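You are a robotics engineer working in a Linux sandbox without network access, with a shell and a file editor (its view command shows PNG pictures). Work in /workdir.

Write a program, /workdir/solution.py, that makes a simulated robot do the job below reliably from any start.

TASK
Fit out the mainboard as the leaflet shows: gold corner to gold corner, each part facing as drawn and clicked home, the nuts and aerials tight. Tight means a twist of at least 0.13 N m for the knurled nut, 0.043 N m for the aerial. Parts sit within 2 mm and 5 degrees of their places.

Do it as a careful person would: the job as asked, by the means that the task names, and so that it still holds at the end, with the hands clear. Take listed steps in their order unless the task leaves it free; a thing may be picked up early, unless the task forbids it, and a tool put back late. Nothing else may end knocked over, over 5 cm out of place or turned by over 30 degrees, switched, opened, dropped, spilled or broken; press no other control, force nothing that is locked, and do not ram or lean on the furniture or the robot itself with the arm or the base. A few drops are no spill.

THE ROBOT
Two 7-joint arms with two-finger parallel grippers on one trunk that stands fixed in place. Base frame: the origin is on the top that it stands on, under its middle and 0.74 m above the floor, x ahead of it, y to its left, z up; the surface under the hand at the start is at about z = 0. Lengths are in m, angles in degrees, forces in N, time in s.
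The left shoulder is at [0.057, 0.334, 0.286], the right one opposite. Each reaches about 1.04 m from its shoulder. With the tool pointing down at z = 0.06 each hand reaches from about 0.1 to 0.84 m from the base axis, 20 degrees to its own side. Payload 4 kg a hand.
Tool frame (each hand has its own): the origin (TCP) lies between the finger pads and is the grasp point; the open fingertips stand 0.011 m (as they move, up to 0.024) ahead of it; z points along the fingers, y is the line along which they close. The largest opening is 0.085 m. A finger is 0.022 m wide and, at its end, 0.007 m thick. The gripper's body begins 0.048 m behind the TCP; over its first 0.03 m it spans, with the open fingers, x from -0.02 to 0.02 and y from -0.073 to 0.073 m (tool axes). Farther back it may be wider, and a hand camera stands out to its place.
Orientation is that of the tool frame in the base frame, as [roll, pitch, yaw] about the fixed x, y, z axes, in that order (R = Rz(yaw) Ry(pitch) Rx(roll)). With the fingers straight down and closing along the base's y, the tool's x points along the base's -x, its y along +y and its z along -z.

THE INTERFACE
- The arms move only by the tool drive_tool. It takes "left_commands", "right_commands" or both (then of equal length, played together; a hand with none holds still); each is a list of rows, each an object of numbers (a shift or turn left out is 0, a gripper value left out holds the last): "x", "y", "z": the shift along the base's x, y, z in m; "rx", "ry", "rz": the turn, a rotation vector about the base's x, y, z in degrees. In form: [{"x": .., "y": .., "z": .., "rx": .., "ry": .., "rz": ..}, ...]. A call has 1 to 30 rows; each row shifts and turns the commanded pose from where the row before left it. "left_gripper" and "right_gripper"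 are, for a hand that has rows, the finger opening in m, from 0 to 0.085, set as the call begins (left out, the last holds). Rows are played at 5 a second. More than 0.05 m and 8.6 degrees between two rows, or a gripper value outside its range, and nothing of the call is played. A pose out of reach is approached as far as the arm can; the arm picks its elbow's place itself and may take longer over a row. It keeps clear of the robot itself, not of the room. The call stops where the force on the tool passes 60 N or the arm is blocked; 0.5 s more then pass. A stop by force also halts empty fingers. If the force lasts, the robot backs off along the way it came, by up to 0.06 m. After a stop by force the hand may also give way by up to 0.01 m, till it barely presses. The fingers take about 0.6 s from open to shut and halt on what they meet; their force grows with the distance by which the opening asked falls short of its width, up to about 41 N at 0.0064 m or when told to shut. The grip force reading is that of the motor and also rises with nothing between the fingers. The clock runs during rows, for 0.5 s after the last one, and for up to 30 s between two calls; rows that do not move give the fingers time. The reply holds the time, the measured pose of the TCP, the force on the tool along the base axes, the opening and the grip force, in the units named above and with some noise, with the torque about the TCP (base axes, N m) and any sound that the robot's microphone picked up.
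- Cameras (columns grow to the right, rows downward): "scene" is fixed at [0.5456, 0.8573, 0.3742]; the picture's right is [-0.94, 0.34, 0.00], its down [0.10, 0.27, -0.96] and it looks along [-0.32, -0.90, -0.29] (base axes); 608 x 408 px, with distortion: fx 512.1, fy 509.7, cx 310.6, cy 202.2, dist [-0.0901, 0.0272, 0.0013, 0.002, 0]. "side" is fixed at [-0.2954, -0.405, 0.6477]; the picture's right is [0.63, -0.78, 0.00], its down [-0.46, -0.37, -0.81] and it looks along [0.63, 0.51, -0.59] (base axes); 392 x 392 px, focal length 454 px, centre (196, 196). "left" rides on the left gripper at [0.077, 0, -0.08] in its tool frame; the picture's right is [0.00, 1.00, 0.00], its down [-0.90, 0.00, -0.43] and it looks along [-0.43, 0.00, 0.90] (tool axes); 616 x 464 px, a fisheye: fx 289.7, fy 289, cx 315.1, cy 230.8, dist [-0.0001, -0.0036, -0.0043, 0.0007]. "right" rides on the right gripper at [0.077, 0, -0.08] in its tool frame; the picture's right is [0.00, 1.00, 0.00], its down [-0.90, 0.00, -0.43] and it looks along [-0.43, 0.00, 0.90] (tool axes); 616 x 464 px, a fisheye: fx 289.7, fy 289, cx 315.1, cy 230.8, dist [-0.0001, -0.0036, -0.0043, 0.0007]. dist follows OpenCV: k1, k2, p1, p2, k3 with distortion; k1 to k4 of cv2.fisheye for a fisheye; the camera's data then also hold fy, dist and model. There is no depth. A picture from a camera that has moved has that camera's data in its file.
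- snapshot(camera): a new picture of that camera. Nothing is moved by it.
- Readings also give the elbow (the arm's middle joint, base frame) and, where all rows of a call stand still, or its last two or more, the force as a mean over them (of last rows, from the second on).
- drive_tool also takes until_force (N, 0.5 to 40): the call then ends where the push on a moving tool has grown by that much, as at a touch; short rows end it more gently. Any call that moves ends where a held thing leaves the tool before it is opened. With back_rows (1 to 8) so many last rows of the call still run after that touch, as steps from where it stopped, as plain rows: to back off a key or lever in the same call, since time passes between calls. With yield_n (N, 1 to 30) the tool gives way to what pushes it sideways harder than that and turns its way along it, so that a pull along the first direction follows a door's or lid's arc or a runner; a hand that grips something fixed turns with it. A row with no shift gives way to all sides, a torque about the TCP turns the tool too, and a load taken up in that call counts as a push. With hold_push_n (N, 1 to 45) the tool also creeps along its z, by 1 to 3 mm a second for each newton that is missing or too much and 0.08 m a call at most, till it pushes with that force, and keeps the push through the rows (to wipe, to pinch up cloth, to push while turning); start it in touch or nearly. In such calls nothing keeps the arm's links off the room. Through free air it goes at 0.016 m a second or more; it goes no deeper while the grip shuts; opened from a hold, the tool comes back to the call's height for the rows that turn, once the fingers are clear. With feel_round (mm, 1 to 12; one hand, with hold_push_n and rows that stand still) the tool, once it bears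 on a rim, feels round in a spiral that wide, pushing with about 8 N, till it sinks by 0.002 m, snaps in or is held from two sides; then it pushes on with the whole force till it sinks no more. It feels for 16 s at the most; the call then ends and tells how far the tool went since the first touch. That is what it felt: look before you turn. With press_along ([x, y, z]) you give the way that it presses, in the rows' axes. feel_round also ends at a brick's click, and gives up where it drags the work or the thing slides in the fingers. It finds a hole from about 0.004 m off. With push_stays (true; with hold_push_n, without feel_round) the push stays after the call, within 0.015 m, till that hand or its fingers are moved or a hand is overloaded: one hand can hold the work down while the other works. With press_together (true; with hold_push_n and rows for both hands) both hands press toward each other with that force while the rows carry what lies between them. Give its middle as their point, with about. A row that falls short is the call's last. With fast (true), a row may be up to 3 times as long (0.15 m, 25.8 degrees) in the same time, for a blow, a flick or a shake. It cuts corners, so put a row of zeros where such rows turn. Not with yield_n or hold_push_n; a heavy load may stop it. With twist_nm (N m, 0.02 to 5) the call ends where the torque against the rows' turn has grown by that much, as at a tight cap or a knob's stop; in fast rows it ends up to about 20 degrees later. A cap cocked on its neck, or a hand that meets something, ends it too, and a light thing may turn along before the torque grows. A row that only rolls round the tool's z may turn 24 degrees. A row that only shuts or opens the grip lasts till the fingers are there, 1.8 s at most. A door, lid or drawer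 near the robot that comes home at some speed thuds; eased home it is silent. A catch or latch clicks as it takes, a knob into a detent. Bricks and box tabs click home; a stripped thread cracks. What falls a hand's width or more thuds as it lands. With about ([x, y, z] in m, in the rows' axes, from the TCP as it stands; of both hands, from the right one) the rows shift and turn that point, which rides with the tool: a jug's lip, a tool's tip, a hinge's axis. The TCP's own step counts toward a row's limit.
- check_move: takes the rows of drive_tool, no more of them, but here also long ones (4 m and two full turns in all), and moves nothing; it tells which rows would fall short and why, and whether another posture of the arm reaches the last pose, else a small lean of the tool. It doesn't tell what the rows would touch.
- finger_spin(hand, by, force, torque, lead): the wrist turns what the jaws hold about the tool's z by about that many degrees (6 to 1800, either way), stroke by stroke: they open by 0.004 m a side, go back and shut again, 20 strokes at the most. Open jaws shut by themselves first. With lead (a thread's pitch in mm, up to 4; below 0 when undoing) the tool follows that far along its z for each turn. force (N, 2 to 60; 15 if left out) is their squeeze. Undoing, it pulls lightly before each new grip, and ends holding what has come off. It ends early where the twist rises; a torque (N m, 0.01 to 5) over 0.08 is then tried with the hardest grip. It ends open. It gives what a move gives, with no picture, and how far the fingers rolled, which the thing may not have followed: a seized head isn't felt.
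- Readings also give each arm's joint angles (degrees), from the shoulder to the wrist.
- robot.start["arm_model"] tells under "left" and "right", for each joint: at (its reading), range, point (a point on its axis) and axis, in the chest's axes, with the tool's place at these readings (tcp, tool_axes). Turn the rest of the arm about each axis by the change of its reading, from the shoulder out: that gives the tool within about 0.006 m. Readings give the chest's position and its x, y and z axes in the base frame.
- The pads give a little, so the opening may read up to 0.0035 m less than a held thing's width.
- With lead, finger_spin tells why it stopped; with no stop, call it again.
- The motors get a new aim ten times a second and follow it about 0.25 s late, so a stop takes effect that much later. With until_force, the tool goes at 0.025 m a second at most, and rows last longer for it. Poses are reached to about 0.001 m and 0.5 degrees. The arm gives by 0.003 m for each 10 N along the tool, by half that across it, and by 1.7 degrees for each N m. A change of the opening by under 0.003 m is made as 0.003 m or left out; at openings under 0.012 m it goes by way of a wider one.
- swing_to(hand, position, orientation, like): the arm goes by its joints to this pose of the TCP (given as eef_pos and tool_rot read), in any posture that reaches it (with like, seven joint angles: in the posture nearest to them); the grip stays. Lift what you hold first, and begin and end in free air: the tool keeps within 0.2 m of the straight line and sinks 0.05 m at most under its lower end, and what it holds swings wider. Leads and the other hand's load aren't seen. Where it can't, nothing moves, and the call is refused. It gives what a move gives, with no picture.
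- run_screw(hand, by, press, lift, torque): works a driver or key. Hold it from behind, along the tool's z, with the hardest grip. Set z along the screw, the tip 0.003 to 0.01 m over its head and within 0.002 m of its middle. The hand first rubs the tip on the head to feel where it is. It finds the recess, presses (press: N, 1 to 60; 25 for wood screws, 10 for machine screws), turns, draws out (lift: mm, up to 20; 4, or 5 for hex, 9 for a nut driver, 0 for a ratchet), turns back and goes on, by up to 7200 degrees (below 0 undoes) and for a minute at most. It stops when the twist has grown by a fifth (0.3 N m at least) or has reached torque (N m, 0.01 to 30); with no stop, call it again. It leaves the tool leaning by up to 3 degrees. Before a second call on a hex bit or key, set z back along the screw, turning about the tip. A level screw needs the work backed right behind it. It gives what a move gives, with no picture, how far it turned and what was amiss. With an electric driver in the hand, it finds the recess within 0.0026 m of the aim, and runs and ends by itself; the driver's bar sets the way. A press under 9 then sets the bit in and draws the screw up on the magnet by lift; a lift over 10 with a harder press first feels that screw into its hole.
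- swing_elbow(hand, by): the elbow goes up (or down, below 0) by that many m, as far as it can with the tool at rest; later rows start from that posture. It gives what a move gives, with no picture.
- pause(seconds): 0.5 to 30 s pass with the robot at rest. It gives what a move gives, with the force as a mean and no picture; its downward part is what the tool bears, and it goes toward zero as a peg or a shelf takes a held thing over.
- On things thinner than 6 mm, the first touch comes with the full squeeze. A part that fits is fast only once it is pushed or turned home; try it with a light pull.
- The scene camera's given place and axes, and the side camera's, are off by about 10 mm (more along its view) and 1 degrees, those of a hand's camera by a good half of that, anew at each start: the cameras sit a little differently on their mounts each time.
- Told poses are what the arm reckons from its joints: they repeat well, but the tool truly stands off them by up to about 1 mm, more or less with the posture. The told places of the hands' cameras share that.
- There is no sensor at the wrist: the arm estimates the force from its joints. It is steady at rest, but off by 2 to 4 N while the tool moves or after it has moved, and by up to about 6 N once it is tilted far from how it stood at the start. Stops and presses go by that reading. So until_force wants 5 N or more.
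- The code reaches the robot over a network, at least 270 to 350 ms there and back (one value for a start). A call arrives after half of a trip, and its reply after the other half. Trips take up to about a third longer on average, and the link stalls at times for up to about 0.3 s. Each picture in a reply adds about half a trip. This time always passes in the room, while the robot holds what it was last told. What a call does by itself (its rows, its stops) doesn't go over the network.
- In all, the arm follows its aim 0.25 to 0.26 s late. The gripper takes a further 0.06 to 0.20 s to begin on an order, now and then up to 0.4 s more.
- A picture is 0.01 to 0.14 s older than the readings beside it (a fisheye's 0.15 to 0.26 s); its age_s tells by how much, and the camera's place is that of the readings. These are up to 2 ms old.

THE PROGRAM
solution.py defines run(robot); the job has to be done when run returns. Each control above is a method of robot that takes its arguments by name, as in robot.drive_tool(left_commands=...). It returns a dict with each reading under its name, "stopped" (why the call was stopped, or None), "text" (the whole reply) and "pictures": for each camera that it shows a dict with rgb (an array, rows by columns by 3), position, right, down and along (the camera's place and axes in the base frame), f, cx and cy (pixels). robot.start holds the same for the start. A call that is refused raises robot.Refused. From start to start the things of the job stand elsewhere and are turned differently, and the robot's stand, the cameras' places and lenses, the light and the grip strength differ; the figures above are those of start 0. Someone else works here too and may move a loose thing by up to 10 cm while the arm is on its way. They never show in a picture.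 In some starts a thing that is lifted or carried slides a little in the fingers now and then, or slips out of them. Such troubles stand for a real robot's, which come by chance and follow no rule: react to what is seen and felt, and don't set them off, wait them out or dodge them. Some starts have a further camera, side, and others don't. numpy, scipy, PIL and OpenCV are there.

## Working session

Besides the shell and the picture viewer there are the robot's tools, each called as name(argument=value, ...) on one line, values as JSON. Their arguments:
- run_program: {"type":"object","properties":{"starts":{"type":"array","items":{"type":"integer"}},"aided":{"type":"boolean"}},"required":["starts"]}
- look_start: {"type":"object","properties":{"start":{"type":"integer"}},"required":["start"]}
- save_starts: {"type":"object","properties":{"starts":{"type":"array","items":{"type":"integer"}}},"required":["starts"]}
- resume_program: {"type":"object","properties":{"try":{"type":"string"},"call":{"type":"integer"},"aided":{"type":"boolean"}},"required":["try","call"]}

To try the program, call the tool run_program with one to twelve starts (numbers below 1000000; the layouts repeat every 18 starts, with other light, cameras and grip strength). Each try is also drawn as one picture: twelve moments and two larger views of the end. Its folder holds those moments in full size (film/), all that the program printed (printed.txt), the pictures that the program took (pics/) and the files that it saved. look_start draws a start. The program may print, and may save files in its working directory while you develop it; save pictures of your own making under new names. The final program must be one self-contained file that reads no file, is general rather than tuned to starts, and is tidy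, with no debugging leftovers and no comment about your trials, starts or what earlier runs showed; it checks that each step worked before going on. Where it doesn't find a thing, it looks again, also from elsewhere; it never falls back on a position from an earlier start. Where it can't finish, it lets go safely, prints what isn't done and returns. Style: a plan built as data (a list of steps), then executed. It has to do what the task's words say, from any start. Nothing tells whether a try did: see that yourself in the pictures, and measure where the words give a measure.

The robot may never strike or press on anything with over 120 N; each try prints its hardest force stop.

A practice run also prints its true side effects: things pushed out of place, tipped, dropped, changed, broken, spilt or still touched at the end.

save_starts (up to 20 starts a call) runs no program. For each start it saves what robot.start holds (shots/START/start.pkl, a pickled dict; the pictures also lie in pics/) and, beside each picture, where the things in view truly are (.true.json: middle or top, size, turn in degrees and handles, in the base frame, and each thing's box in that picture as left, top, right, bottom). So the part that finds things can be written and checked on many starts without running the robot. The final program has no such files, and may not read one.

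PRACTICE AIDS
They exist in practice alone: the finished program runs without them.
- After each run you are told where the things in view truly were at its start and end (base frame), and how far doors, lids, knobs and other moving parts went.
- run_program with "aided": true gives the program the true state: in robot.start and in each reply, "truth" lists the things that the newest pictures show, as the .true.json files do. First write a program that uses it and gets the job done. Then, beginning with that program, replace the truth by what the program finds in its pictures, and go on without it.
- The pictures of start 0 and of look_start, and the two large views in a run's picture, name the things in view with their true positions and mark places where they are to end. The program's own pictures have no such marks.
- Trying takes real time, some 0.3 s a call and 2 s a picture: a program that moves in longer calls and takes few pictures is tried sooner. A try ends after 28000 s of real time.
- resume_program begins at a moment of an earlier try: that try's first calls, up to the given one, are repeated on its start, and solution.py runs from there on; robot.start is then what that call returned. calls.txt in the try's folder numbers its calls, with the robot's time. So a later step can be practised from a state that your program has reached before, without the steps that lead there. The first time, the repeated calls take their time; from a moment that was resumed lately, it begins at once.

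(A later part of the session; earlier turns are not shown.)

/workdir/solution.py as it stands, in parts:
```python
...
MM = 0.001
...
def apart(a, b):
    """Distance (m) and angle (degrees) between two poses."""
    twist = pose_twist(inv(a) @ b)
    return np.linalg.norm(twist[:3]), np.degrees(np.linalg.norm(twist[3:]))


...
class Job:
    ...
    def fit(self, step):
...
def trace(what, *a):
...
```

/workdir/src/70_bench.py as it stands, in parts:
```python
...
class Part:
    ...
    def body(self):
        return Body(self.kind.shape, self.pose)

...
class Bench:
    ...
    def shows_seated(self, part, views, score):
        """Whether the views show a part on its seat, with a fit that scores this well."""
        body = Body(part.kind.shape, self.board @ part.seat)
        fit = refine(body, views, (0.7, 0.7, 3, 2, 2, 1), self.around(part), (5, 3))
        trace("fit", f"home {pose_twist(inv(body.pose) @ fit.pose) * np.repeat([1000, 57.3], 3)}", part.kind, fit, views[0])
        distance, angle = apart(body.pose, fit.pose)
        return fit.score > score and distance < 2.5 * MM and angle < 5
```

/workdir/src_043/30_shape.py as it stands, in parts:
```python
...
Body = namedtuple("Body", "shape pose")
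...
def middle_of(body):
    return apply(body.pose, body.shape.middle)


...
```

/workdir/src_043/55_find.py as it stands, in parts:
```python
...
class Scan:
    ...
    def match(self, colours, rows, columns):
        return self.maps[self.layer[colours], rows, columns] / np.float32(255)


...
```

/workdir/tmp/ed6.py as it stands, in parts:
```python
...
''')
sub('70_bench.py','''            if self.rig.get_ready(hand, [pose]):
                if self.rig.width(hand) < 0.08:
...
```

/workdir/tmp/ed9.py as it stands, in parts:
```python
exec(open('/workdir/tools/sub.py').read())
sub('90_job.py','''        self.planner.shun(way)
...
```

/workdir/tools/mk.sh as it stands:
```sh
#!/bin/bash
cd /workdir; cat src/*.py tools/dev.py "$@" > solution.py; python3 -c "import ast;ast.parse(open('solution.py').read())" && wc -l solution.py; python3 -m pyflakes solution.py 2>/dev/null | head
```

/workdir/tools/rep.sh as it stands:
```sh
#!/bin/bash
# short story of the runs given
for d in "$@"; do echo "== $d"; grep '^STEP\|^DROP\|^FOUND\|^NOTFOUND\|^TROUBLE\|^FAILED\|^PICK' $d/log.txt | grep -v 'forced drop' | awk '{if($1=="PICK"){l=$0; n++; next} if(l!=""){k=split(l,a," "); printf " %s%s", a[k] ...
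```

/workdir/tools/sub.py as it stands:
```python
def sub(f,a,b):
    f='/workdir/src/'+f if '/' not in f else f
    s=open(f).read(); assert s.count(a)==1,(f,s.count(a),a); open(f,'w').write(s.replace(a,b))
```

```bash
cd /workdir; cat runs/045_start201/printed.txt | cut -c1-200; ls runs/045_start201 | grep -v pkl; tools/rep.sh runs/045_* | grep -v ': fit$\|: pass$\|^$' | cut -c1-600; for s in 200 201; do echo == $s; grep -B9 -A1 '^TROUBLE the left hand\|^TROUBLE it cannot' runs/045_start$s/log.txt | cut -c1-260; done
```

```text
knurled nut: the left hand is 94 mm and 70 degrees from where it should be
knurled nut: it cannot be taken there with this grip
All parts are fitted.
calls.txt
film
film.png
log.txt
pics
printed.txt
solution.py
== runs/045_start200
knurled nut: pass !it cannot be taken there with this pass
memory module: fit !stopped in row 5 (left hand): the  <[291.6 249.6 17.6]> drag <[213.1 259.5 19.5]> pass !stopped in row 6 (right hand): the <[217.1 242.5 14.8]> drag <[211.1 243.3 13.8]> push <[167.8 244.6 11.3]> fit
== runs/045_start201
knurled nut: pass !the left hand is 94 mm and 70 degr !it cannot be taken there with this fit
== runs/045_start202
processor: fit !stopped in row 15 (right hand): th <[381.8 -66.2 7.9]> fit
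heat sink: fit !stopped in row 7 (right hand): the <[278.2 -186.9 18.1]> fit
power module: pass !stopped in row 16 (right hand): th <[292.3 -235.2 5.3]> pass !the hands cannot meet pass
== runs/045_start203
heat sink: fit !stopped in row 8 (left hand): the  <[233.5 -174.2 22.4]> fit !stopped in row 9 (left hand): the  <[264.5 -107.3 34.8]> fit
power module: pass !stopped in row 24 (left hand): the <[296 143.9 9 ]> pass !stopped in row 18 (right hand): th <[268.1 -182.6 4.2]> pass
== runs/045_start204
== runs/045_start205
== 200
    1059 drive r n1 {'right_gripper': 0.029} p[144.4 -27.8 330.1] q[70 12 -6 90  2 93  3] Fz1.0 w28.8 
    1062 drive r n7  p[145.8 -15.4  75.6] q[ 72  34  -5 113   5  48   0] Fz2.8 w28.8 
  look 58 right
FIT hover knurled nut v58 s0.49 o0.29 c0.81 at [145.3 -21.9   9.5]
    1065 drive r n2  p[145.9 -19.8  58.5] q[ 72  36  -5 114   5  46   0] Fz2.1 w28.8 
    1066 drive r n2  p[145.8 -19.7  58.5] q[ 72  36  -4 114   5  46  -1] Fz2.4 w28.8 
    1069 drive r n3 {'until_force': 8} p[144.4 -27.6  27.6] q[ 72  39  -4 117   6  39  -1] Fz2.8 w28.8 
    1070 drive r n1 {'right_gripper': 0.0} p[144.2 -27.7  27.5] q[ 72  39  -4 117   6  39  -1] Fz2.9 w12.8 
    1072 drive r n6  p[144.3 -27.4  57.6] q[ 72  35  -5 116   5  44  -1] Fz-0.5 w12.8 
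TROUBLE it cannot be taken there with this grip
CARRY 23 [0] [6.53 6.82 7.59 6.82 6.82 6.82]
== 201
    1089 drive l n3 {'until_force': 8} p[ 460.2 -194.8   87. ] q[  32   48  -19  107 -156   20    5] Fz-0.1 w32.3 
    1090 drive l n1 {'left_gripper': 0.0} p[ 459.7 -194.9   86.5] q[  32   49  -19  107 -156   20    5] Fz-0.3 w19.6 
    1091 drive r n1 {'right_gripper': 0.023} p[ 466.1 -233.6   71.5] q[-66  84 -79 125  75  30  51] Fz1.6 w22.9 
    1094 drive r n8  p[ 439.2 -305.3  136.6] q[-79  84 -93 122  57  46  66] Fz2.1 w22.9 
    1096 drive r n6  p[ 439.  -304.5  330.4] q[ -79   69 -115  108   35   63   64] Fz1.2 w22.9 
    1104 swing r n0  p[ 300.2 -559.6  360.1] q[-15   2  31  95  -1  83   6] Fz-0.7 w22.9 
CARRY 53 [0] [ 8.23 11.23 10.74  9.94  8.51  8.62  9.1   9.17  9.21  8.75 10.24 12.83 11.15 12.39]
    1112 drive l n30  p[ 317.4 -122.2   92.7] q[  35   77  -81   59 -119 -105  140] Fz-0.5 w19.6 
    1115 drive l n23  p[329.6 -71.1  88.3] q[  28   89 -106   87  -91 -117  175] Fz-0.6 w19.6 left hand out of reach, approached as far as the arm can: row 10 (row 10: joint 6, 7 at its end (1 is at the shoulder); short by 0.004 m and 3.0 degrees)
TROUBLE the left hand is 94 mm and 70 degrees from where it should be
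    1120 drive l n7  p[327.1 -69.8 137.9] q[  28   82 -106   86  -97 -118  175] Fz-0.9 w19.6 left hand out of reach, approached as far as the arm can: row 2 (row 2: joint 6, 7 at its end (1 is at the shoulder); short by 0.031 m and 0.0 degrees)
    1121 drive l n6  p[325.9 -69.6 156.7] q[  28   80 -106   84  -99 -118  175] Fz-0.8 w19.6 left hand out of reach, approached as far as the arm can: row 1 (row 1: joint 6, 7 at its end (1 is at the shoulder); short by 0.02 m and 0.0 degrees)
    1122 drive l n5  p[323.6 -68.  178. ] q[  28   77 -105   84 -102 -118  175] Fz-0.8 w19.6 left hand out of reach, approached as far as the arm can: row 1 (row 1: joint 6, 7 at its end (1 is at the shoulder); short by 0.022 m and 0.0 degrees)
    1124 drive l n5  p[321.6 -67.3 196. ] q[  28   74 -105   83 -104 -117  175] Fz-1.4 w19.6 left hand out of reach, approached as far as the arm can: row 1 (row 1: joint 6, 7 at its end (1 is at the shoulder); short by 0.02 m and 0.0 degrees)
    1125 drive l n4  p[320.  -67.1 206.8] q[  28   73 -105   82 -104 -118  175] Fz-1.3 w19.6 left hand out of reach, approached as far as the arm can: row 1 (row 1: joint 6, 7 at its end (1 is at the shoulder); short by 0.034 m and 0.0 degrees)
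    1126 drive l n4  p[318.8 -65.4 216.5] q[  28   72 -105   82 -106 -117  175] Fz-1.0 w19.6 left hand out of reach, approached as far as the arm can: row 1 (row 1: joint 6, 7 at its end (1 is at the shoulder); short by 0.031 m and 0.0 degrees)
    1128 drive l n4  p[317.7 -65.  225.4] q[  28   71 -105   81 -106 -118  175] Fz-0.5 w19.6 left hand out of reach, approached as far as the arm can: row 1 (row 1: joint 6, 7 at its end (1 is at the shoulder); short by 0.029 m and 0.0 degrees)
    1129 drive l n4  p[315.8 -64.3 236.1] q[  28   69 -105   81 -108 -117  176] Fz-0.8 w19.6 left hand out of reach, approached as far as the arm can: row 1 (row 1: joint 6, 7 at its end (1 is at the shoulder); short by 0.024 m and 0.0 degrees)
TROUBLE it cannot be taken there with this grip
CARRY 44 [0] [22.21 16.62 11.03 12.85 12.85 12.25  9.59  8.97 13.72 14.69 13.3 ]
```

run_program(starts=[206,207,208,209,210,211])

```text
start 206: the program ran to its end; ended at 2108 s after 816 calls; force stops 0; side effects: none; picture: runs/046_start206/film.png
truly, at the start (base frame, m): mainboard test stand middle [0.317, -0.003, 0.021], turned -93.0 degrees; processor middle [0.468, -0.081, 0.021], turned -90.0 degrees; heat sink middle [0.392, -0.252, 0.019], turned -5.0 degrees; memory module middle [0.293, 0.174, 0.023], turned -90.0 degrees; memory module middle [0.293, 0.216, 0.023], turned -90.0 degrees; graphics card middle [0.462, 0.023, 0.04], turned -90.0 degrees; power module middle [0.411, 0.343, 0.005], turned 158.0 degrees; solid-state drive middle [0.273, 0.26, 0.056], turned -90.0 degrees; boot stick middle [0.359, 0.258, 0.027], turned -90.0 degrees; small fan middle [0.121, -0.05, 0.008], turned -122.0 degrees; knurled nut middle [0.297, -0.18, 0.01],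 turned 60.0 degrees; aerial middle [0.443, 0.22, 0.041], turned -90.0 degrees; knurled nut middle [0.117, -0.172, 0.01], turned -152.0 degrees; aerial middle [0.418, 0.264, 0.041], turned -90.0 degrees; mainboard leaflet middle [0.615, -0.022, 0.133], turned -91.0 degrees; timer knob middle [0.298, 0.377, 0.007], turned -90.0 degrees
truly, at the end (base frame, m): mainboard test stand middle [0.317, -0.003, 0.021], turned -93.0 degrees; processor middle [0.336, 0.059, 0.025], turned -93.0 degrees; heat sink middle [0.335, 0.059, 0.047], turned -93.0 degrees; memory module middle [0.329, -0.003, 0.037], turned -93.0 degrees; memory module middle [0.327, -0.028, 0.037], turned -93.0 degrees; graphics card middle [0.24, 0.054, 0.054], turned -93.0 degrees; power module middle [0.348, -0.067, 0.039], turned -93.0 degrees; solid-state drive middle [0.351, -0.114, 0.06], turned -93.0 degrees; boot stick middle [0.256, -0.11, 0.043], turned -93.0 degrees; small fan middle [0.335, 0.059, 0.067], turned 87.0 degrees; knurled nut middle [0.278, 0.061, 0.047], turned 42.0 degrees; aerial middle [0.31, 0.112, 0.069], turned -177.0 degrees; knurled nut middle [0.394, 0.056, 0.047], turned 12.0 degrees; aerial middle [0.384, 0.108, 0.069], turned -101.0 degrees; transformer middle [0.363, 0.537, 0.019], turned -90.0 degrees; relay middle [0.298, 0.547, 0.01], turned -90.0 degrees
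All parts are fitted.

start 207: the program ran to its end; ended at 2131 s after 841 calls; force stops 0; side effects: none; picture: runs/046_start207/film.png
truly, at the start (base frame, m): mainboard test stand middle [0.26, 0.009, 0.021], turned 163.0 degrees; processor middle [0.468, -0.031, 0.021], turned -90.0 degrees; heat sink middle [0.057, -0.152, 0.019], turned -177.0 degrees; memory module middle [0.293, 0.224, 0.023], turned -90.0 degrees; memory module middle [0.293, 0.266, 0.023], turned -90.0 degrees; graphics card middle [0.462, 0.073, 0.04], turned -90.0 degrees; power module middle [0.386, 0.37, 0.005], turned -50.0 degrees; solid-state drive middle [0.273, 0.31, 0.056], turned -90.0 degrees; boot stick middle [0.359, 0.308, 0.027], turned -90.0 degrees; small fan middle [0.379, -0.183, 0.008], turned 172.0 degrees; knurled nut middle [0.308, -0.189, 0.01], turned -122.0 degrees; aerial middle [0.443, 0.27, 0.041], turned -90.0 degrees; knurled nut middle [0.482, -0.127, 0.01], turned -101.0 degrees; aerial middle [0.418, 0.314, 0.041], turned -90.0 degrees; mainboard leaflet middle [0.62, 0.075, 0.133], turned -91.0 degrees; display module middle [0.426, 0.48, 0.007], turned -90.0 degrees
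truly, at the end (base frame, m): mainboard test stand middle [0.26, 0.009, 0.021], turned 163.0 degrees; processor middle [0.315, -0.024, 0.025], turned 163.0 degrees; heat sink middle [0.315, -0.024, 0.047], turned -17.0 degrees; memory module middle [0.256, -0.002, 0.037], turned 163.0 degrees; memory module middle [0.232, 0.005, 0.037], turned 163.0 degrees; graphics card middle [0.334, 0.069, 0.054], turned 163.0 degrees; power module middle [0.189, -0.006, 0.039], turned 163.0 degrees; solid-state drive middle [0.143, 0.003, 0.06], turned 163.0 degrees; boot stick middle [0.171, 0.094, 0.043], turned 163.0 degrees; small fan middle [0.315, -0.024, 0.067], turned -17.0 degrees; knurled nut middle [0.298, -0.08, 0.047], turned -15.0 degrees; aerial middle [0.372, -0.013, 0.069], turned -112.0 degrees; knurled nut middle [0.331, 0.031, 0.047], turned -13.0 degrees; aerial middle [0.351, -0.083, 0.069], turned -104.0 degrees; transformer middle [0.363, 0.587, 0.019], turned -90.0 degrees; air filter middle [0.298, 0.54, 0.01], turned -90.0 degrees
All parts are fitted.

start 208: the program ran to its end; ended at 2266 s after 883 calls; force stops 0; side effects: none; picture: runs/046_start208/film.png
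truly, at the start (base frame, m): mainboard test stand middle [0.229, -0.055, 0.021], turned -112.0 degrees; processor middle [0.468, -0.131, 0.021], turned -90.0 degrees; heat sink middle [0.224, -0.288, 0.019], turned -120.0 degrees; memory module middle [0.293, 0.124, 0.023], turned -90.0 degrees; memory module middle [0.293, 0.166, 0.023], turned -90.0 degrees; graphics card middle [0.462, -0.027, 0.04], turned -90.0 degrees; power module middle [0.138, 0.202, 0.005], turned -13.0 degrees; solid-state drive middle [0.273, 0.21, 0.056], turned -90.0 degrees; boot stick middle [0.359, 0.208, 0.027], turned -90.0 degrees; small fan middle [0.443, -0.256, 0.008], turned 128.0 degrees; knurled nut middle [0.35, -0.351, 0.01], turned -139.0 degrees; aerial middle [0.443, 0.17, 0.041], turned -90.0 degrees; knurled nut middle [0.354, -0.264, 0.01], turned -163.0 degrees; aerial middle [0.418, 0.214, 0.041], turned -90.0 degrees; torn diaphragm middle [0.328, -0.408, 0.007], turned -90.0 degrees; mainboard leaflet middle [0.614, -0.058, 0.133], turned -89.0 degrees
truly, at the end (base frame, m): mainboard test stand middle [0.228, -0.054, 0.021], turned -111.0 degrees; processor middle [0.266, -0.002, 0.025], turned -111.0 degrees; heat sink middle [0.266, -0.002, 0.047], turned -111.0 degrees; memory module middle [0.239, -0.059, 0.037], turned -111.0 degrees; memory module middle [0.23, -0.082, 0.037], turned -111.0 degrees; graphics card middle [0.174, 0.024, 0.054], turned -111.0 degrees; power module middle [0.238, -0.126, 0.039], turned -111.0 degrees; solid-state drive middle [0.226, -0.171, 0.06], turned -111.0 degrees; boot stick middle [0.137, -0.137, 0.043], turned -111.0 degrees; small fan middle [0.266, -0.002, 0.067], turned -21.0 degrees; knurled nut middle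 [0.319, -0.023, 0.047], turned 123.0 degrees; aerial middle [0.258, 0.056, 0.069], turned 96.0 degrees; knurled nut middle [0.211, 0.019, 0.047], turned 105.0 degrees; aerial middle [0.327, 0.03, 0.069], turned 105.0 degrees; transformer middle [0.363, 0.487, 0.019], turned -90.0 degrees; relay middle [0.298, 0.497, 0.01], turned -90.0 degrees
graphics card: stopped in row 6 (left hand): the held thing left the tool
All parts are fitted.

start 209: the program ran to its end; ended at 2941 s after 1177 calls; force stops 0; side effects: none; picture: runs/046_start209/film.png
truly, at the start (base frame, m): mainboard test stand middle [0.236, 0.08, 0.021], turned -169.0 degrees; processor middle [0.468, -0.031, 0.021], turned -90.0 degrees; heat sink middle [0.327, -0.13, 0.019], turned 18.0 degrees; memory module middle [0.293, 0.224, 0.023], turned -90.0 degrees; memory module middle [0.293, 0.266, 0.023], turned -90.0 degrees; graphics card middle [0.462, 0.073, 0.04], turned -90.0 degrees; power module middle [0.289, 0.355, 0.005], turned -52.0 degrees; solid-state drive middle [0.273, 0.31, 0.056], turned -90.0 degrees; boot stick middle [0.359, 0.308, 0.027], turned -90.0 degrees; small fan middle [0.438, -0.176, 0.008], turned 60.0 degrees; knurled nut middle [0.244, -0.127, 0.01], turned 90.0 degrees; aerial middle [0.443, 0.27, 0.041], turned -90.0 degrees; knurled nut middle [0.227, -0.228, 0.01], turned 153.0 degrees; aerial middle [0.418, 0.314, 0.041], turned -90.0 degrees; mainboard leaflet middle [0.615, -0.054, 0.133], turned -90.0 degrees; torn diaphragm middle [0.328, -0.308, 0.007], turned -90.0 degrees
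truly, at the end (base frame, m): mainboard test stand middle [0.236, 0.08, 0.021], turned -169.0 degrees; processor middle [0.3, 0.076, 0.025], turned -169.0 degrees; heat sink middle [0.3, 0.077, 0.047], turned 11.0 degrees; memory module middle [0.238, 0.068, 0.037], turned -169.0 degrees; memory module middle [0.214, 0.063, 0.037], turned -169.0 degrees; graphics card middle [0.273, 0.167, 0.054], turned -168.0 degrees; power module middle [0.181, 0.033, 0.039], turned 12.0 degrees; solid-state drive middle [0.136, 0.019, 0.06], turned -169.0 degrees; boot stick middle [0.117, 0.112, 0.043], turned -169.0 degrees; small fan middle [0.3, 0.077, 0.067], turned 11.0 degrees; knurled nut middle [0.289, 0.133, 0.047], turned -10.0 degrees; aerial middle [0.36, 0.041, 0.069], turned -22.0 degrees; knurled nut middle [0.311, 0.019, 0.047], turned -99.0 degrees; aerial middle [0.345, 0.114, 0.069], turned -114.0 degrees; transformer middle [0.363, 0.587, 0.019], turned -90.0 degrees; air filter middle [0.298, 0.54, 0.01], turned -90.0 degrees
knurled nut: the fingers did not get it
knurled nut: stopped in row 17 (right hand): the held thing left the tool
knurled nut: stopped in row 5 (left hand): the held thing left the tool
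power module: stopped in row 6 (left hand): the held thing left the tool
All parts are fitted.

start 210: the program ran to its end; ended at 2180 s after 862 calls; force stops 0; side effects: none; picture: runs/046_start210/film.png
truly, at the start (base frame, m): mainboard test stand middle [0.274, -0.111, 0.021], turned -93.0 degrees; processor middle [0.418, -0.181, 0.021], turned -90.0 degrees; heat sink middle [0.294, -0.329, 0.019], turned -110.0 degrees; memory module middle [0.243, 0.074, 0.023], turned -90.0 degrees; memory module middle [0.243, 0.116, 0.023], turned -90.0 degrees; graphics card middle [0.412, -0.077, 0.04], turned -90.0 degrees; power module middle [0.216, 0.208, 0.005], turned -67.0 degrees; solid-state drive middle [0.223, 0.16, 0.056], turned -90.0 degrees; boot stick middle [0.309, 0.158, 0.027], turned -90.0 degrees; small fan middle [0.118, -0.044, 0.008], turned 42.0 degrees; knurled nut middle [0.04, -0.251, 0.01], turned 83.0 degrees; aerial middle [0.393, 0.12, 0.041], turned -90.0 degrees; knurled nut middle [0.088, -0.223, 0.01], turned 169.0 degrees; aerial middle [0.368, 0.164, 0.041], turned -90.0 degrees; mainboard leaflet middle [0.561, -0.107, 0.133], turned -90.0 degrees; display module middle [0.376, 0.33, 0.007], turned -90.0 degrees
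truly, at the end (base frame, m): mainboard test stand middle [0.274, -0.111, 0.021], turned -93.0 degrees; processor middle [0.292, -0.049, 0.025], turned -93.0 degrees; heat sink middle [0.293, -0.049, 0.047], turned -93.0 degrees; memory module middle [0.286, -0.111, 0.037], turned -93.0 degrees; memory module middle [0.284, -0.136, 0.037], turned -93.0 degrees; graphics card middle [0.198, -0.054, 0.054], turned -93.0 degrees; power module middle [0.306, -0.175, 0.039], turned -93.0 degrees; solid-state drive middle [0.308, -0.222, 0.06], turned -92.0 degrees; boot stick middle [0.213, -0.218, 0.043], turned -92.0 degrees; small fan middle [0.293, -0.049, 0.067], turned 87.0 degrees; knurled nut middle [0.235, -0.047, 0.047], turned 92.0 degrees; aerial middle [0.341, 0.0, 0.069], turned 7.0 degrees; knurled nut middle [0.351, -0.052, 0.047], turned -37.0 degrees; aerial middle [0.267, 0.004, 0.069], turned 81.0 degrees; valve plate middle [0.288, -0.545, 0.01], turned -90.0 degrees; upper case middle [0.393, 0.635, 0.026], turned -90.0 degrees
All parts are fitted.

start 211: the program ran to its end; ended at 2708 s after 1093 calls; force stops 0; side effects: none; picture: runs/046_start211/film.png
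truly, at the start (base frame, m): mainboard test stand middle [0.324, 0.04, 0.021], turned -87.0 degrees; processor middle [0.469, -0.034, 0.021], turned -91.0 degrees; heat sink middle [0.134, -0.133, 0.019], turned -12.0 degrees; memory module middle [0.293, 0.224, 0.023], turned -90.0 degrees; memory module middle [0.293, 0.266, 0.023], turned -90.0 degrees; graphics card middle [0.462, 0.073, 0.04], turned -90.0 degrees; power module middle [0.152, 0.147, 0.005], turned -130.0 degrees; solid-state drive middle [0.273, 0.31, 0.056], turned -90.0 degrees; boot stick middle [0.359, 0.308, 0.027], turned -90.0 degrees; small fan middle [0.133, 0.033, 0.008], turned -121.0 degrees; knurled nut middle [0.293, -0.254, 0.01], turned -8.0 degrees; aerial middle [0.443, 0.27, 0.041], turned -90.0 degrees; knurled nut middle [0.488, -0.221, 0.01], turned -81.0 degrees; aerial middle [0.418, 0.314, 0.041], turned -90.0 degrees; mainboard leaflet middle [0.621, 0.103, 0.133], turned -90.0 degrees; display module middle [0.426, 0.48, 0.007], turned -90.0 degrees
truly, at the end (base frame, m): mainboard test stand middle [0.323, 0.04, 0.021], turned -87.0 degrees; processor middle [0.336, 0.102, 0.025], turned -87.0 degrees; heat sink middle [0.335, 0.102, 0.047], turned -87.0 degrees; memory module middle [0.335, 0.04, 0.037], turned -87.0 degrees; memory module middle [0.336, 0.015, 0.037], turned -87.0 degrees; graphics card middle [0.241, 0.088, 0.054], turned -87.0 degrees; power module middle [0.361, -0.021, 0.039], turned -87.0 degrees; solid-state drive middle [0.369, -0.068, 0.06], turned -87.0 degrees; boot stick middle [0.274, -0.073, 0.043], turned -87.0 degrees; small fan middle [0.335, 0.102, 0.067], turned -177.0 degrees; knurled nut middle [0.393, 0.106, 0.047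], turned -144.0 degrees; aerial middle [0.378, 0.157, 0.069], turned -95.0 degrees; knurled nut middle [0.278, 0.099, 0.047], turned 154.0 degrees; aerial middle [0.305, 0.153, 0.069], turned 38.0 degrees; transformer middle [0.363, 0.587, 0.019], turned -90.0 degrees; air filter middle [0.298, 0.54, 0.01], turned -90.0 degrees
fan: the fingers did not get it
aerial: it does not sit as it should
aerial: it does not sit as it should
All parts are fitted.
```

```bash
cd /workdir; tools/rep.sh runs/046_* | grep -v ': fit$\|: pass$\|^$' | cut -c1-600; awk '/^STEP.*aerial/{f=1} f' runs/046_start211/log.txt | sed 's/ q\[[^]]*\]//' | grep '^STEP\|^GAP\|^FI\|^TROUBLE\|^PICK\|^FOUND\|finge\|gripper.: 0.0}' | cut -c1-230
```

```text
== runs/046_start206
== runs/046_start207
== runs/046_start208
graphics card: fit !stopped in row 6 (left hand): the  <[462.6 -26.3 39.4]> fit
== runs/046_start209
knurled nut: pass !the fingers did not get it <[291.6 -211.8 10 ]> pass !stopped in row 17 (right hand): th <[345 -30.2 8.9]> pass
knurled nut: pass !stopped in row 5 (left hand): the  <[183.9 -219.5 6.8]> pass
power module: pass !stopped in row 6 (left hand): the  <[337.9 352.5 7.5]> pass
== runs/046_start210
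== runs/046_start211
fan: fit !the fingers did not get it <[101.1 81.8 7.3]> fit
aerial: fit !it does not sit as it should <[304.4 154 68.2]> fit !it does not sit as it should <[304.5 154 68.3]> fit
STEP Step(kind='aerial', seat=(-114, -12, 33.6), action='screw', amount=0.06)
PICK aerial 0.2 0.0 left 28 [0.42 0.31 0.08] [-0.  0. -1.] fit
FIT hover aerial v105 s0.40 o0.32 c0.49 at [417.7 314.3  40.5]
    1989 drive l n1 {'left_gripper': 0.0} p[417.9 314.1  75.3] Fz1.1 w12.1 
FIT held 0.45 [0.45 0.36 0.41 0.25 0.26 0.25 0.21] d[-0.05  0.15  0.01 -0.05 -0.23 -0.  ] aerial v106 s0.45 o0.31 c0.65 at [305.4 153.3 116.9]
FIT held 0.49 [0.49 0.36 0.46 0.45 0.32 0.32 0.34] d[-0.04  0.09  0.15  0.06  0.07  0.  ] aerial v107 s0.49 o0.32 c0.76 at [305.5 152.3  89.3]
GAP 0.9 (0.5)
    2071 finge l n0 {'by': 1080, 'force': 15, 'torque': 0.06, 'lead': 1.0} p[304.9 152.3 103.2] Fz0.0 w18.4 fingers rolled: 820.0|strokes: 6
GAP -1.5
    2107 finge l n0 {'by': 1080, 'force': 15, 'torque': 0.06, 'lead': 1.0} p[305.2 152.5 102.1] Fz2.5 w18.4 fingers rolled: 245.0|strokes: 4|stopped: the twist at the wrist rose to the torque asked for
GAP -2.6
    2118 finge l n0 {'by': 1080, 'force': 15, 'torque': 0.06, 'lead': 1.0} p[305.1 152.4 101.9] Fz0.7 w18.4 fingers rolled: 2.0|strokes: 2|stopped: the twist at the wrist rose to the torque asked for
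GAP -2.8
FIT home [-0.83 -1.37  0.48 -1.39  0.94  0.06] aerial v108 s0.42 o0.30 c0.58 at [304.6 151.6  72.1]
FIT home [-1.14 -1.97 -2.65 -0.43  0.46  0.06] aerial v108 s0.45 o0.34 c0.59 at [305.1 152.9  69. ]
TROUBLE it does not sit as it should
FIND aerial v[117, 118, 113, 114, 115, 116] guess 0.51 close 0.47 o0.32 c0.54 at [304.3 154.   68.3]
FOUND aerial 10s at [304.4 154.   68.2]
PICK aerial 0.4 0.2 left 28 [0.3  0.15 0.1 ] [ 0.  0. -1.] fit
FIT hover aerial v119 s0.46 o0.37 c0.57 at [305.4 153.5  67.9]
    2280 drive l n1 {'left_gripper': 0.0} p[305.4 153.9 103.3] Fz-1.3 w12.1 
GAP -1.7 (0.8)
    2293 finge l n0 {'by': 1080, 'force': 15, 'torque': 0.06, 'lead': 1.0} p[305.5 153.8 103.1] Fz0.7 w18.4 fingers rolled: 2.0|strokes: 2|stopped: the twist at the wrist rose to the torque asked for
GAP -1.9
    2305 finge l n0 {'by': 1080, 'force': 15, 'torque': 0.06, 'lead': 1.0} p[305.5 153.9 102.9] Fz-2.0 w18.4 fingers rolled: 3.0|strokes: 2|stopped: the twist at the wrist rose to the torque asked for
GAP -2.1
FIT home [-1.47  1.02  0.43  0.78  1.71 -0.04] aerial v120 s0.43 o0.30 c0.60 at [304.8 151.4  71.7]
FIT home [-2.15  1.34 -1.58  0.78  0.93 -0.08] aerial v120 s0.41 o0.31 c0.53 at [305.1 152.5  69.7]
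TROUBLE it does not sit as it should
FIND aerial v[129, 130, 125, 126, 127, 128] guess 0.50 close 0.47 o0.33 c0.53 at [304.5 154.   68.3]
FOUND aerial 9s at [304.5 154.   68.3]
PICK aerial 0.4 0.2 left 28 [0.3  0.15 0.1 ] [ 0.  0. -1.] fit
FIT hover aerial v131 s0.40 o0.34 c0.47 at [305.  153.2  68. ]
    2459 drive l n1 {'left_gripper': 0.0} p[304.5 154.  102.3] Fz0.3 w12.1 
GAP -1.7 (1.7)
    2472 finge l n0 {'by': 1080, 'force': 15, 'torque': 0.06, 'lead': 1.0} p[304.6 153.8 102.3] Fz-1.5 w18.4 fingers rolled: 1.0|strokes: 2|stopped: the twist at the wrist rose to the torque asked for
GAP -1.7
    2483 finge l n0 {'by': 1080, 'force': 15, 'torque': 0.06, 'lead': 1.0} p[304.5 154.  102.2] Fz0.8 w18.4 fingers rolled: 2.0|strokes: 2|stopped: the twist at the wrist rose to the torque asked for
GAP -1.8
FIT home [-1.17  0.29 -0.18  0.01  1.28  0.01] aerial v132 s0.40 o0.34 c0.47 at [305.2 152.7  69.5]
FIT home [-1.12  0.75 -1.51  0.4   0.38  0.01] aerial v132 s0.42 o0.34 c0.51 at [305.2 153.2  68.2]
STEP Step(kind='aerial', seat=(-114, 62, 33.6), action='screw', amount=0.06)
PICK aerial 0.0 0.0 left 28 [0.44 0.27 0.08] [-0.  0. -1.] fit
FIT hover aerial v135 s0.49 o0.40 c0.60 at [443.5 270.7  40.3]
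    2542 drive l n1 {'left_gripper': 0.0} p[443.2 270.7  75.5] Fz-0.5 w12.1 
FIT held 0.43 [0.43 0.4  0.36 0.19 0.21 0.2  0.17] d[-0.21  0.04 -0.56 -0.02 -0.26 -0.  ] aerial v136 s0.43 o0.26 c0.71 at [378.7 156.9 118.4]
FIT held 0.42 [0.42 0.27 0.36 0.27 0.27 0.27 0.27] d[-0.06  0.08  0.09  0.05 -0.1  -0.  ] aerial v137 s0.42 o0.24 c0.71 at [379.4 156.6  89.7]
GAP 1.6 (1.1)
    2627 finge l n0 {'by': 1080, 'force': 15, 'torque': 0.06, 'lead': 1.0} p[379.5 157.3 104.4] Fz0.3 w18.9 fingers rolled: 830.0|strokes: 6
GAP 0.3
    2664 finge l n0 {'by': 1080, 'force': 15, 'torque': 0.06, 'lead': 1.0} p[378.9 156.7 104. ] Fz-1.3 w18.4 fingers rolled: 245.0|strokes: 4|stopped: the twist at the wrist rose to the torque asked for
GAP -0.1
    2675 finge l n0 {'by': 1080, 'force': 15, 'torque': 0.06, 'lead': 1.0} p[378.8 157.2 103.9] Fz1.7 w18.4 fingers rolled: 2.0|strokes: 2|stopped: the twist at the wrist rose to the torque asked for
GAP -0.2
FIT home [ 0.85  0.97 -0.13  0.96 -0.99  0.03] aerial v138 s0.46 o0.36 c0.57 at [379.2 157.2  69.4]
FIT home [ 1.26  0.79 -1.07  0.24 -1.08  0.08] aerial v138 s0.46 o0.40 c0.53 at [379.3 157.6  68.4]
```

```bash
cd /workdir; cat runs/04[2356]_*/log.txt | grep '^FIT home' | python3 -c "
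import sys,re,collections,numpy as np
H={'processor':3,'heat sink':19,'knurled nut':14,'fan':7,'memory module':17,'power module':19,'graphics card':34,'boot stick':21,'drive':50,'aerial':35}
D=collections.defaultdict(list)
for l in sys.stdin:
    m=re.match(r'FIT home \[(.*?)\] ([a-z ]+) v\d+ s([\d.]+)',l)
    t=np.array(m[1].split(),float); mid=t[:3]+np.cross(np.radians(t[3:]),[0,0,H[m[2]]])
    D[m[2]].append((np.linalg.norm(t[:3]),np.linalg.norm(mid),np.linalg.norm(t[3:]),float(m[3]),mid[2]))
np.set_printoptions(precision=2,suppress=True,linewidth=200)
for k,v in D.items():
    v=np.array(v); print(k,len(v),'foot',np.sort(v[:,0])[-4:],'mid',np.sort(v[:,1])[-4:],'ang',np.sort(v[:,2])[-3:],'score',np.sort(v[:,3])[:3],'z',np.sort(v[:,4])[[0,-1]])
"
```

```text
processor 22 foot [1.05 1.11 1.36 2.1 ] mid [1.05 1.15 1.37 2.11] ang [3.01 3.34 4.06] score [0.49 0.5  0.57] z [-2.03  1.36]
heat sink 22 foot [1.39 1.4  1.77 2.15] mid [1.38 1.45 1.84 2.2 ] ang [1.48 1.57 1.61] score [0.54 0.55 0.6 ] z [-0.61  1.32]
knurled nut 54 foot [1.17 1.27 1.31 1.78] mid [1.24 1.34 1.39 1.95] ang [1.15 1.64 2.  ] score [0.38 0.42 0.43] z [-1.67  1.27]
fan 22 foot [1.29 1.36 1.43 1.46] mid [1.29 1.37 1.41 1.54] ang [1.41 1.84 3.89] score [0.5  0.51 0.52] z [-0.71  1.06]
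memory module 40 foot [1.4  1.45 1.64 1.73] mid [1.3  1.44 1.46 1.64] ang [1.95 2.04 2.11] score [0.6  0.61 0.61] z [-1.61  1.38]
power module 22 foot [1.36 1.56 1.64 1.65] mid [1.26 1.29 1.6  1.62] ang [1.47 1.51 1.55] score [0.56 0.57 0.6 ] z [-1.6   1.06]
graphics card 22 foot [1.73 1.78 2.1  2.13] mid [1.35 1.56 1.71 2.11] ang [1.23 1.36 2.06] score [0.51 0.53 0.55] z [-2.1   0.19]
drive 21 foot [1.39 1.41 1.54 1.98] mid [1.11 1.4  1.56 1.83] ang [0.9  0.91 1.11] score [0.46 0.48 0.49] z [-1.53  1.82]
boot stick 24 foot [1.87 1.92 2.01 2.07] mid [1.75 1.85 1.85 1.97] ang [1.64 2.66 3.  ] score [0.47 0.48 0.48] z [-1.92  0.34]
aerial 48 foot [2.02 2.07 2.99 3.49] mid [1.92 2.   2.4  3.27] ang [1.38 1.68 1.88] score [0.36 0.38 0.4 ] z [-2.65  1.01]
```

```bash
cd /workdir; python3 - <<'E'
exec(open('/workdir/tools/sub.py').read())
sub('70_bench.py','''        distance, angle = apart(body.pose, fit.pose)
        return fit.score > score and distance < 2.5 * MM and angle < 5''','''        distance = np.linalg.norm(middle_of(Body(body.shape, fit.pose)) - middle_of(body)) / MM
        return fit.score > score and distance < np.clip(part.kind.rim / 2, 2.5, 3.5) and apart(body.pose, fit.pose)[1] < 5''')
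E
cat > tools/final.sh <<'E'
#!/bin/bash
cd /workdir; cat src/*.py | grep -v '^ *trace(' > solution.py; python3 -c "import ast;ast.parse(open('solution.py').read())" && wc -l solution.py; python3 -m pyflakes solution.py 2>&1 | head
E
bash tools/final.sh; awk 'length>120' solution.py | wc -l; awk 'length>130' solution.py | wc -l;  awk 'length>140' solution.py | wc -l; cat src/20_kin.py; sed -n 1,150p src/30_shape.py
```

```text
2158 solution.py
python3.13: No module named pyflakes
52
15
2

# ---------------------------------------------------------------- arm kinematics

# Points of the wrist, the camera and the fingers' links (tool frame), and how far each must keep from an arm's column.
BULGES = np.array([(0, 0, -0.1), (0, 0, -0.2), (0.077, 0, -0.08), (0, 0.05, -0.06), (0, -0.05, -0.06)])
BERTHS = np.array([0.129, 0.149, 0.078, 0.086, 0.086])


class Chain:
    """One arm's joints, to choose postures with the elbow high and no joint near its stop."""

    def __init__(self, start, hand):
        model = start["arm_model"][hand]
        chest = pose_of(start["chest position"], np.array(start["chest axes"]).T)
        self.side = 1 if hand == "left" else -1
        self.zero = np.radians(model["at"])
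        self.limits = np.radians(model["range"])
        self.points = apply(chest, model["point"])
        self.axes = unit(np.array(model["axis"]) @ chest[:3, :3].T)
        self.tool = chest @ pose_of(model["tcp"], Rotation.from_matrix(np.array(model["tool_axes"]).T).as_matrix())
        self.cross = np.array([np.cross(np.eye(3), axis) for axis in self.axes])

    def forward(self, q):
        """Tool rotations and positions, joint points and joint axes for rows of joint angles."""
        rotation, offset = np.tile(np.eye(3), (len(q), 1, 1)), np.zeros((len(q), 3))
        points, axes = [], []
        for k, cross in enumerate(self.cross):
            points.append(rotation @ self.points[k] + offset)
            axes.append(rotation @ self.axes[k])
            angle = (q[:, k] - self.zero[k])[:, None, None]
            rotation = rotation @ (np.eye(3) + np.sin(angle) * cross + (1 - np.cos(angle)) * (cross @ cross))
            offset = points[k] - rotation @ self.points[k]
        return (rotation @ self.tool[:3, :3], rotation @ self.tool[:3, 3] + offset,
                np.stack(points, 1), np.stack(axes, 1))

    def solve(self, targets, seeds, rounds=25):
        """Joint angles that reach the target (or each its own target) from the seeds, and which got there."""
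        q = np.array(seeds, float)
        freedom = np.array([1, 1, 0.15, 1, 1, 1, 1])
        for _ in range(rounds):
            rotation, position, points, axes = self.forward(q)
            spin = Rotation.from_matrix(targets[..., :3, :3] @ rotation.transpose(0, 2, 1)).as_rotvec()
            error = np.c_[targets[..., :3, 3] - position, 0.3 * spin]
            miss = np.linalg.norm(error, axis=1)
            if miss.max() < 3e-4:
                break
            jac = np.concatenate([np.cross(axes, position[:, None] - points), 0.3 * axes], 2) * freedom[:, None]
            gram = jac.transpose(0, 2, 1) @ jac + 2e-4 * np.eye(6)
            step = (jac @ np.linalg.solve(gram, error[..., None]))[..., 0] * freedom
            q += step / np.maximum(1, np.abs(step).max(1, keepdims=True) / 0.6)
        return q, miss < 1e-3

    def strain(self, q):
        """How awkward postures are; infinite where they are not to be used."""
        margin = np.degrees(np.minimum(q - self.limits[:, 0], self.limits[:, 1] - q))
        rotation, tool, points, _ = self.forward(q)
        elbow, bulges = points[:, 3], BULGES @ rotation.transpose(0, 2, 1) + tool[:, None]
        room = np.min([np.linalg.norm(bulges[..., :2] - self.points[1, :2] * [1, side], axis=2) - BERTHS for side in (1, -1)], (0, 2))
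        cost = (np.clip(1 - margin / [22, 22, 22, 22, 22, 22, 70], 0, None) ** 2).sum(1) * 3
        cost += np.clip(0.58 - elbow[:, 2], 0, None) * 4 + np.clip(0.22 - self.side * elbow[:, 1], 0, None) * 8
        cost += np.clip(1 - np.abs(np.degrees(q[:, 5])) / 20, 0, None) + 0.5 * (q[:, 5] < 0)
        cost += np.clip(1 - np.degrees(q[:, 3]) / 35, 0, None) * 3 + np.clip(-3 * self.side * tool[:, 1], 0, None)
        cost += np.clip(1 - room / 0.035, 0, None) * 4
        return np.where((margin.min(1) > 3) & (elbow[:, 2] > 0.27) & (room > -0.005), cost, np.inf)

    def postures(self, poses):
        """For each tool pose the easiest posture and its strain."""
        poses = np.array(poses).reshape(-1, 4, 4)
        reach = poses[:, :3, 3] - 0.25 * poses[:, :3, 2] - self.points[1]
        swivels = np.radians([40, 15, -15, -40])
        seeds = np.array([[-0.7 * swivel, 0.6, swivel, 1.7, -0.5 * swivel, 1.0, spin]
                          for swivel in swivels for spin in (-1.5, 1.5)])
        seeds = seeds + np.outer(np.arctan2(reach[:, 1], reach[:, 0]) * self.axes[0][2], np.eye(7)[0])[:, None]
        q, reached = self.solve(np.repeat(poses, seeds.shape[1], 0), seeds.reshape(-1, 7), 15)
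        q = (q + np.pi) % (2 * np.pi) - np.pi
        strains = np.where(reached, self.strain(q), np.inf).reshape(len(poses), -1)
        return q.reshape(len(poses), -1, 7)[np.arange(len(poses)), strains.argmin(1)], strains.min(1)

    def follow(self, q, poses):
        """The posture after passing through the poses."""
        for pose in poses:
            q = self.solve(pose, [q], 4)[0][0]
        return q


# ---------------------------------------------------------------- shapes made of convex prisms

# A colour is one or two bands. A band runs between two chromas (red over green, green over blue;
# logarithms, with the table's wood at zero) and has a width, a range of lightness (a logarithm, the
# wood again at zero) and a weight.
NEUTRAL = np.float32([-0.15, -0.23])
PLAIN = (-0.19, -0.29, -0.11, -0.18, 0.05)
BLUES = [(-0.32, -0.62, -1.00, -0.95, 0.13, -2.0, 0.2, 1), (-0.18, -0.48, -0.50, -0.65, 0.09, -3.0, -0.3, 0.9)]
COLOURS = {
    "wood": [(-0.02, -0.03, 0.10, 0.12, 0.05, -1.2, 0.6, 1)],
    "grey": [(*PLAIN, -1.4, 0.1, 1), (-0.11, -0.18, 0.00, -0.03, 0.05, -1.8, -0.8, 0.7)],
    "black": [(*PLAIN, -3.0, -0.5, 1), (-0.20, -0.28, 0.05, 0.05, 0.08, -3.0, -1.1, 1)],
    "white": [(*PLAIN, -0.4, 1.0, 1), (-0.11, -0.18, -0.03, -0.06, 0.05, -0.8, -0.2, 0.5)],
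    "metal": [(*PLAIN, -1.3, 1.0, 1), (-0.11, -0.18, 0.00, -0.02, 0.04, -1.2, -0.4, 0.6)],
    "shiny": [(*PLAIN, -1.3, 1.0, 1), (-0.02, -0.03, 0.06, 0.10, 0.05, -0.9, -0.35, 1)],
    "mirror": [(*PLAIN, -1.2, 1.0, 1), (-0.11, -0.18, 0.12, -0.08, 0.06, -1.2, -0.3, 1)],
    "dull": [(-0.12, -0.28, 0.04, 0.04, 0.08, -3.0, -0.2, 1)],
    "any": [(-0.30, -0.45, 0.05, 0.05, 0.40, -3.0, 1.0, 0.75)],
    "green": [(-0.33, -0.10, -1.10, 0.08, 0.10, -2.0, 0.2, 1)],
    "teal": [(-0.30, -0.15, -1.00, -0.10, 0.10, -2.0, 0.1, 1), (-0.50, -0.28, -1.30, -0.28, 0.08, -1.5, 0.4, 1)],
    "blue": BLUES,
    "navy": BLUES,
    "red": [(0.30, -0.22, 1.10, -0.05, 0.11, -2.0, 0.3, 1)],
    "orange": [(0.26, 0.16, 0.66, 0.76, 0.10, -1.5, 0.4, 1)],
    "amber": [(0.26, 0.16, 0.66, 0.76, 0.10, -1.5, 0.4, 1), (0.00, 0.00, 0.26, 0.30, 0.07, -0.2, 0.6, 0.9)],
    "dark": [(-0.20, -0.28, 0.05, 0.05, 0.08, -3.0, -0.5, 1)],
    "gold": [(-0.02, 0.28, 0.25, 1.20, 0.09, -1.3, 0.5, 1)],
}
COLOUR_TABLE = np.float32([(bands[0], bands[-1]) for bands in COLOURS.values()])
WOOD, SHINY = (list(COLOURS).index(name) for name in ("wood", "shiny"))

SPREAD = np.arange(1, 65) * 0.618034 % 1
DIRECTIONS = np.array([(np.cos(2.39996 * k) * np.sqrt(1 - z * z), np.sin(2.39996 * k) * np.sqrt(1 - z * z), z)
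                       for k, z in enumerate(np.linspace(-0.996, 0.996, 260))])

Prism = namedtuple("Prism", "outline low high colour axis sharp")
Edges = namedtuple("Edges", "points tangents first second colours")
Skin = namedtuple("Skin", "points normals colours")
Body = namedtuple("Body", "shape pose")


def prism(outline, extent, colour, axis=2, sharp=True):
    """A convex outline (mm, in the two axes that follow the given one) drawn out along an axis."""
    outline = np.array(outline, float)
    (ax, ay), (bx, by) = outline[1] - outline[0], outline[2] - outline[1]
    outline = outline if ax * by > ay * bx else outline[::-1]
    return Prism(outline * MM, min(extent) * MM, max(extent) * MM, list(COLOURS).index(colour), axis, sharp)


def box(x, y, z, colour, sharp=True):
    return prism([(x[0], y[0]), (x[1], y[0]), (x[1], y[1]), (x[0], y[1])], z, colour, sharp=sharp)


def span(middle, size):
    return middle - size / 2, middle + size / 2


def rod(middle, radius, extent, colour, axis=2, sharp=True):
    angles = np.arange(16) * np.pi / 8
    return prism(middle + 1.006 * radius * np.c_[np.cos(angles), np.sin(angles)], extent, colour, axis, sharp)


def walls(x, y, z, thickness, colour):
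    return [box((x[0], x[0] + thickness), y, z, colour), box((x[1] - thickness, x[1]), y, z, colour),
            box(x, (y[0], y[0] + thickness), z, colour), box(x, (y[1] - thickness, y[1]), z, colour)]


def spaced(start, end, spacing):
    """Evenly spaced points between two ends, half a step away from each."""
    count = max(1, int(round(np.linalg.norm(np.subtract(end, start)) / spacing)))
    return start + np.multiply.outer((np.arange(count) + 0.5) / count, np.subtract(end, start))


def select(samples, rows):
    return type(samples)(*(column[rows] for column in samples))


def prism_samples(solid, spacing):
    """The corners, bounding planes, edge samples and skin samples of one prism."""
    outline, up = solid.outline, np.array([0.0, 0.0, 1.0])
    along = unit(np.roll(outline, -1, 0) - outline)
    sides = np.c_[along[:, 1], -along[:, 0], np.zeros(len(outline))]
    below, above = (np.c_[outline, np.full(len(outline), z)] for z in (solid.low, solid.high))
    normals = np.r_[sides, [-up, up]]
    offsets = np.r_[(sides * below).sum(1), -solid.low, solid.high]
    edges, skin = [], []
    for k, side in enumerate(sides):
        after = (k + 1) % len(sides)
        lines = [(below[k], below[after], -up), (above[k], above[after], up), (below[k], above[k], sides[k - 1])]
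        for start, end, other in lines:
            if solid.sharp and np.linalg.norm(end - start) > 1.05 * MM:
                edges += [(point, unit(end - start), side, other) for point in spaced(start, end, spacing)]
        for foot in spaced(below[k], below[after], spacing):
            skin += [(point, side) for point in spaced(foot, foot + up * (solid.high - solid.low), spacing)]
    for xy in itertools.product(*(spaced(low, high, spacing) for low, high in zip(outline.min(0), outline.max(0)))):
        if (sides[:, :2] @ xy < offsets[:-2]).all():
            skin += [((*xy, solid.low), -up), ((*xy, solid.high), up)]
    order = np.roll([0, 1, 2], solid.axis + 1)
    return (np.r_[below, above][:, order], np.c_[normals[:, order], offsets],
            np.array(edges).reshape(-1, 4, 3)[..., order], np.array(skin)[..., order])


class Shape:
    """A rigid thing's geometry: planes for sight lines and clearances, samples to match with pictures."""

    def __init__(self, solids, spacing):
        corners, planes, edges, skin = zip(*(prism_samples(solid, spacing * MM) for solid in solids))
        colours = np.array([solid.colour for solid in solids])
        self.solids, self.spacing, self.blocks = solids, spacing, corners
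        self.corners, self.planes = np.concatenate(corners), np.concatenate(planes)
        self.firsts = np.cumsum([0] + [len(group) for group in planes[:-1]])
        self.middle = (self.corners.min(0) + self.corners.max(0)) / 2
        self.size = np.ptp(self.corners, axis=0)
        self.radius = np.linalg.norm(self.size) / 2
        owners = np.repeat(np.arange(len(solids)), [len(group) for group in edges])
        self.edges = Edges(*np.concatenate(edges).transpose(1, 0, 2), colours[owners])
        depths = self.depths(self.edges.points)
        depths[np.arange(len(owners)), owners] = 1
        seam = (depths < 1e-5) & (colours == colours[owners][:, None])
        self.edges = select(self.edges, ~seam.any(1) & (depths.min(1) > -1e-5))
        self.skin = Skin(*np.concatenate(skin).transpose(1, 0, 2), np.repeat(colours, [len(group) for group in skin]))
        self.skin = select(self.skin, self.depths(self.skin.points + 0.1 * MM * self.skin.normals).min(1) > 0)
        self.cloud = np.r_[self.corners, self.edges.points, self.skin.points]
        self.sparse = np.r_[self.corners, self.skin.points[::1 + len(self.skin.points) // 400]]
        self.halo = np.clip(0.12 * np.median(self.size), 3 * MM, 12 * MM)

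    @cached_property
    def sketches(self):
        """For each of the directions: some skin points in sight, then some points just outside the outline."""
        skin, edges, points, colours = self.skin, self.edges, [], []
        for sight in DIRECTIONS:
            eye = self.middle + 0.4 * sight
            inside = np.flatnonzero((skin.normals @ sight > 0.05) & (skin.colours != SHINY))
            inside = inside[~self.hides(eye, skin.points[inside] + 0.2 * MM * sight)]
            areas = skin.normals[inside] @ sight
            odds = np.cumsum(areas / np.sqrt(np.bincount(skin.colours[inside], areas)[skin.colours[inside]]))
            inside = inside[np.searchsorted(odds, SPREAD * odds[-1])]
            outward = unit(np.cross(edges.tangents, sight))
            outward *= np.sign((outward * (edges.first + edges.second)).sum(1, keepdims=True))
            around = edges.points + self.halo * outward
            outside = np.flatnonzero((edges.first @ sight > 0) != (edges.second @ sight > 0))
            outside = outside[~self.hides(eye, 2 * around[outside] - 0.5 * self.halo * outward[outside] - eye)]
            outside = outside[(SPREAD * len(outside)).astype(int)]
            points.append([skin.points[inside], around[outside]])
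            colours.append([skin.colours[inside], edges.colours[outside]])
        return np.float32(points), np.array(colours)

    def depths(self, points):
```

```bash
cd /workdir; bash tools/mk.sh; cp -r src src_047
```

```text
2229 solution.py
```

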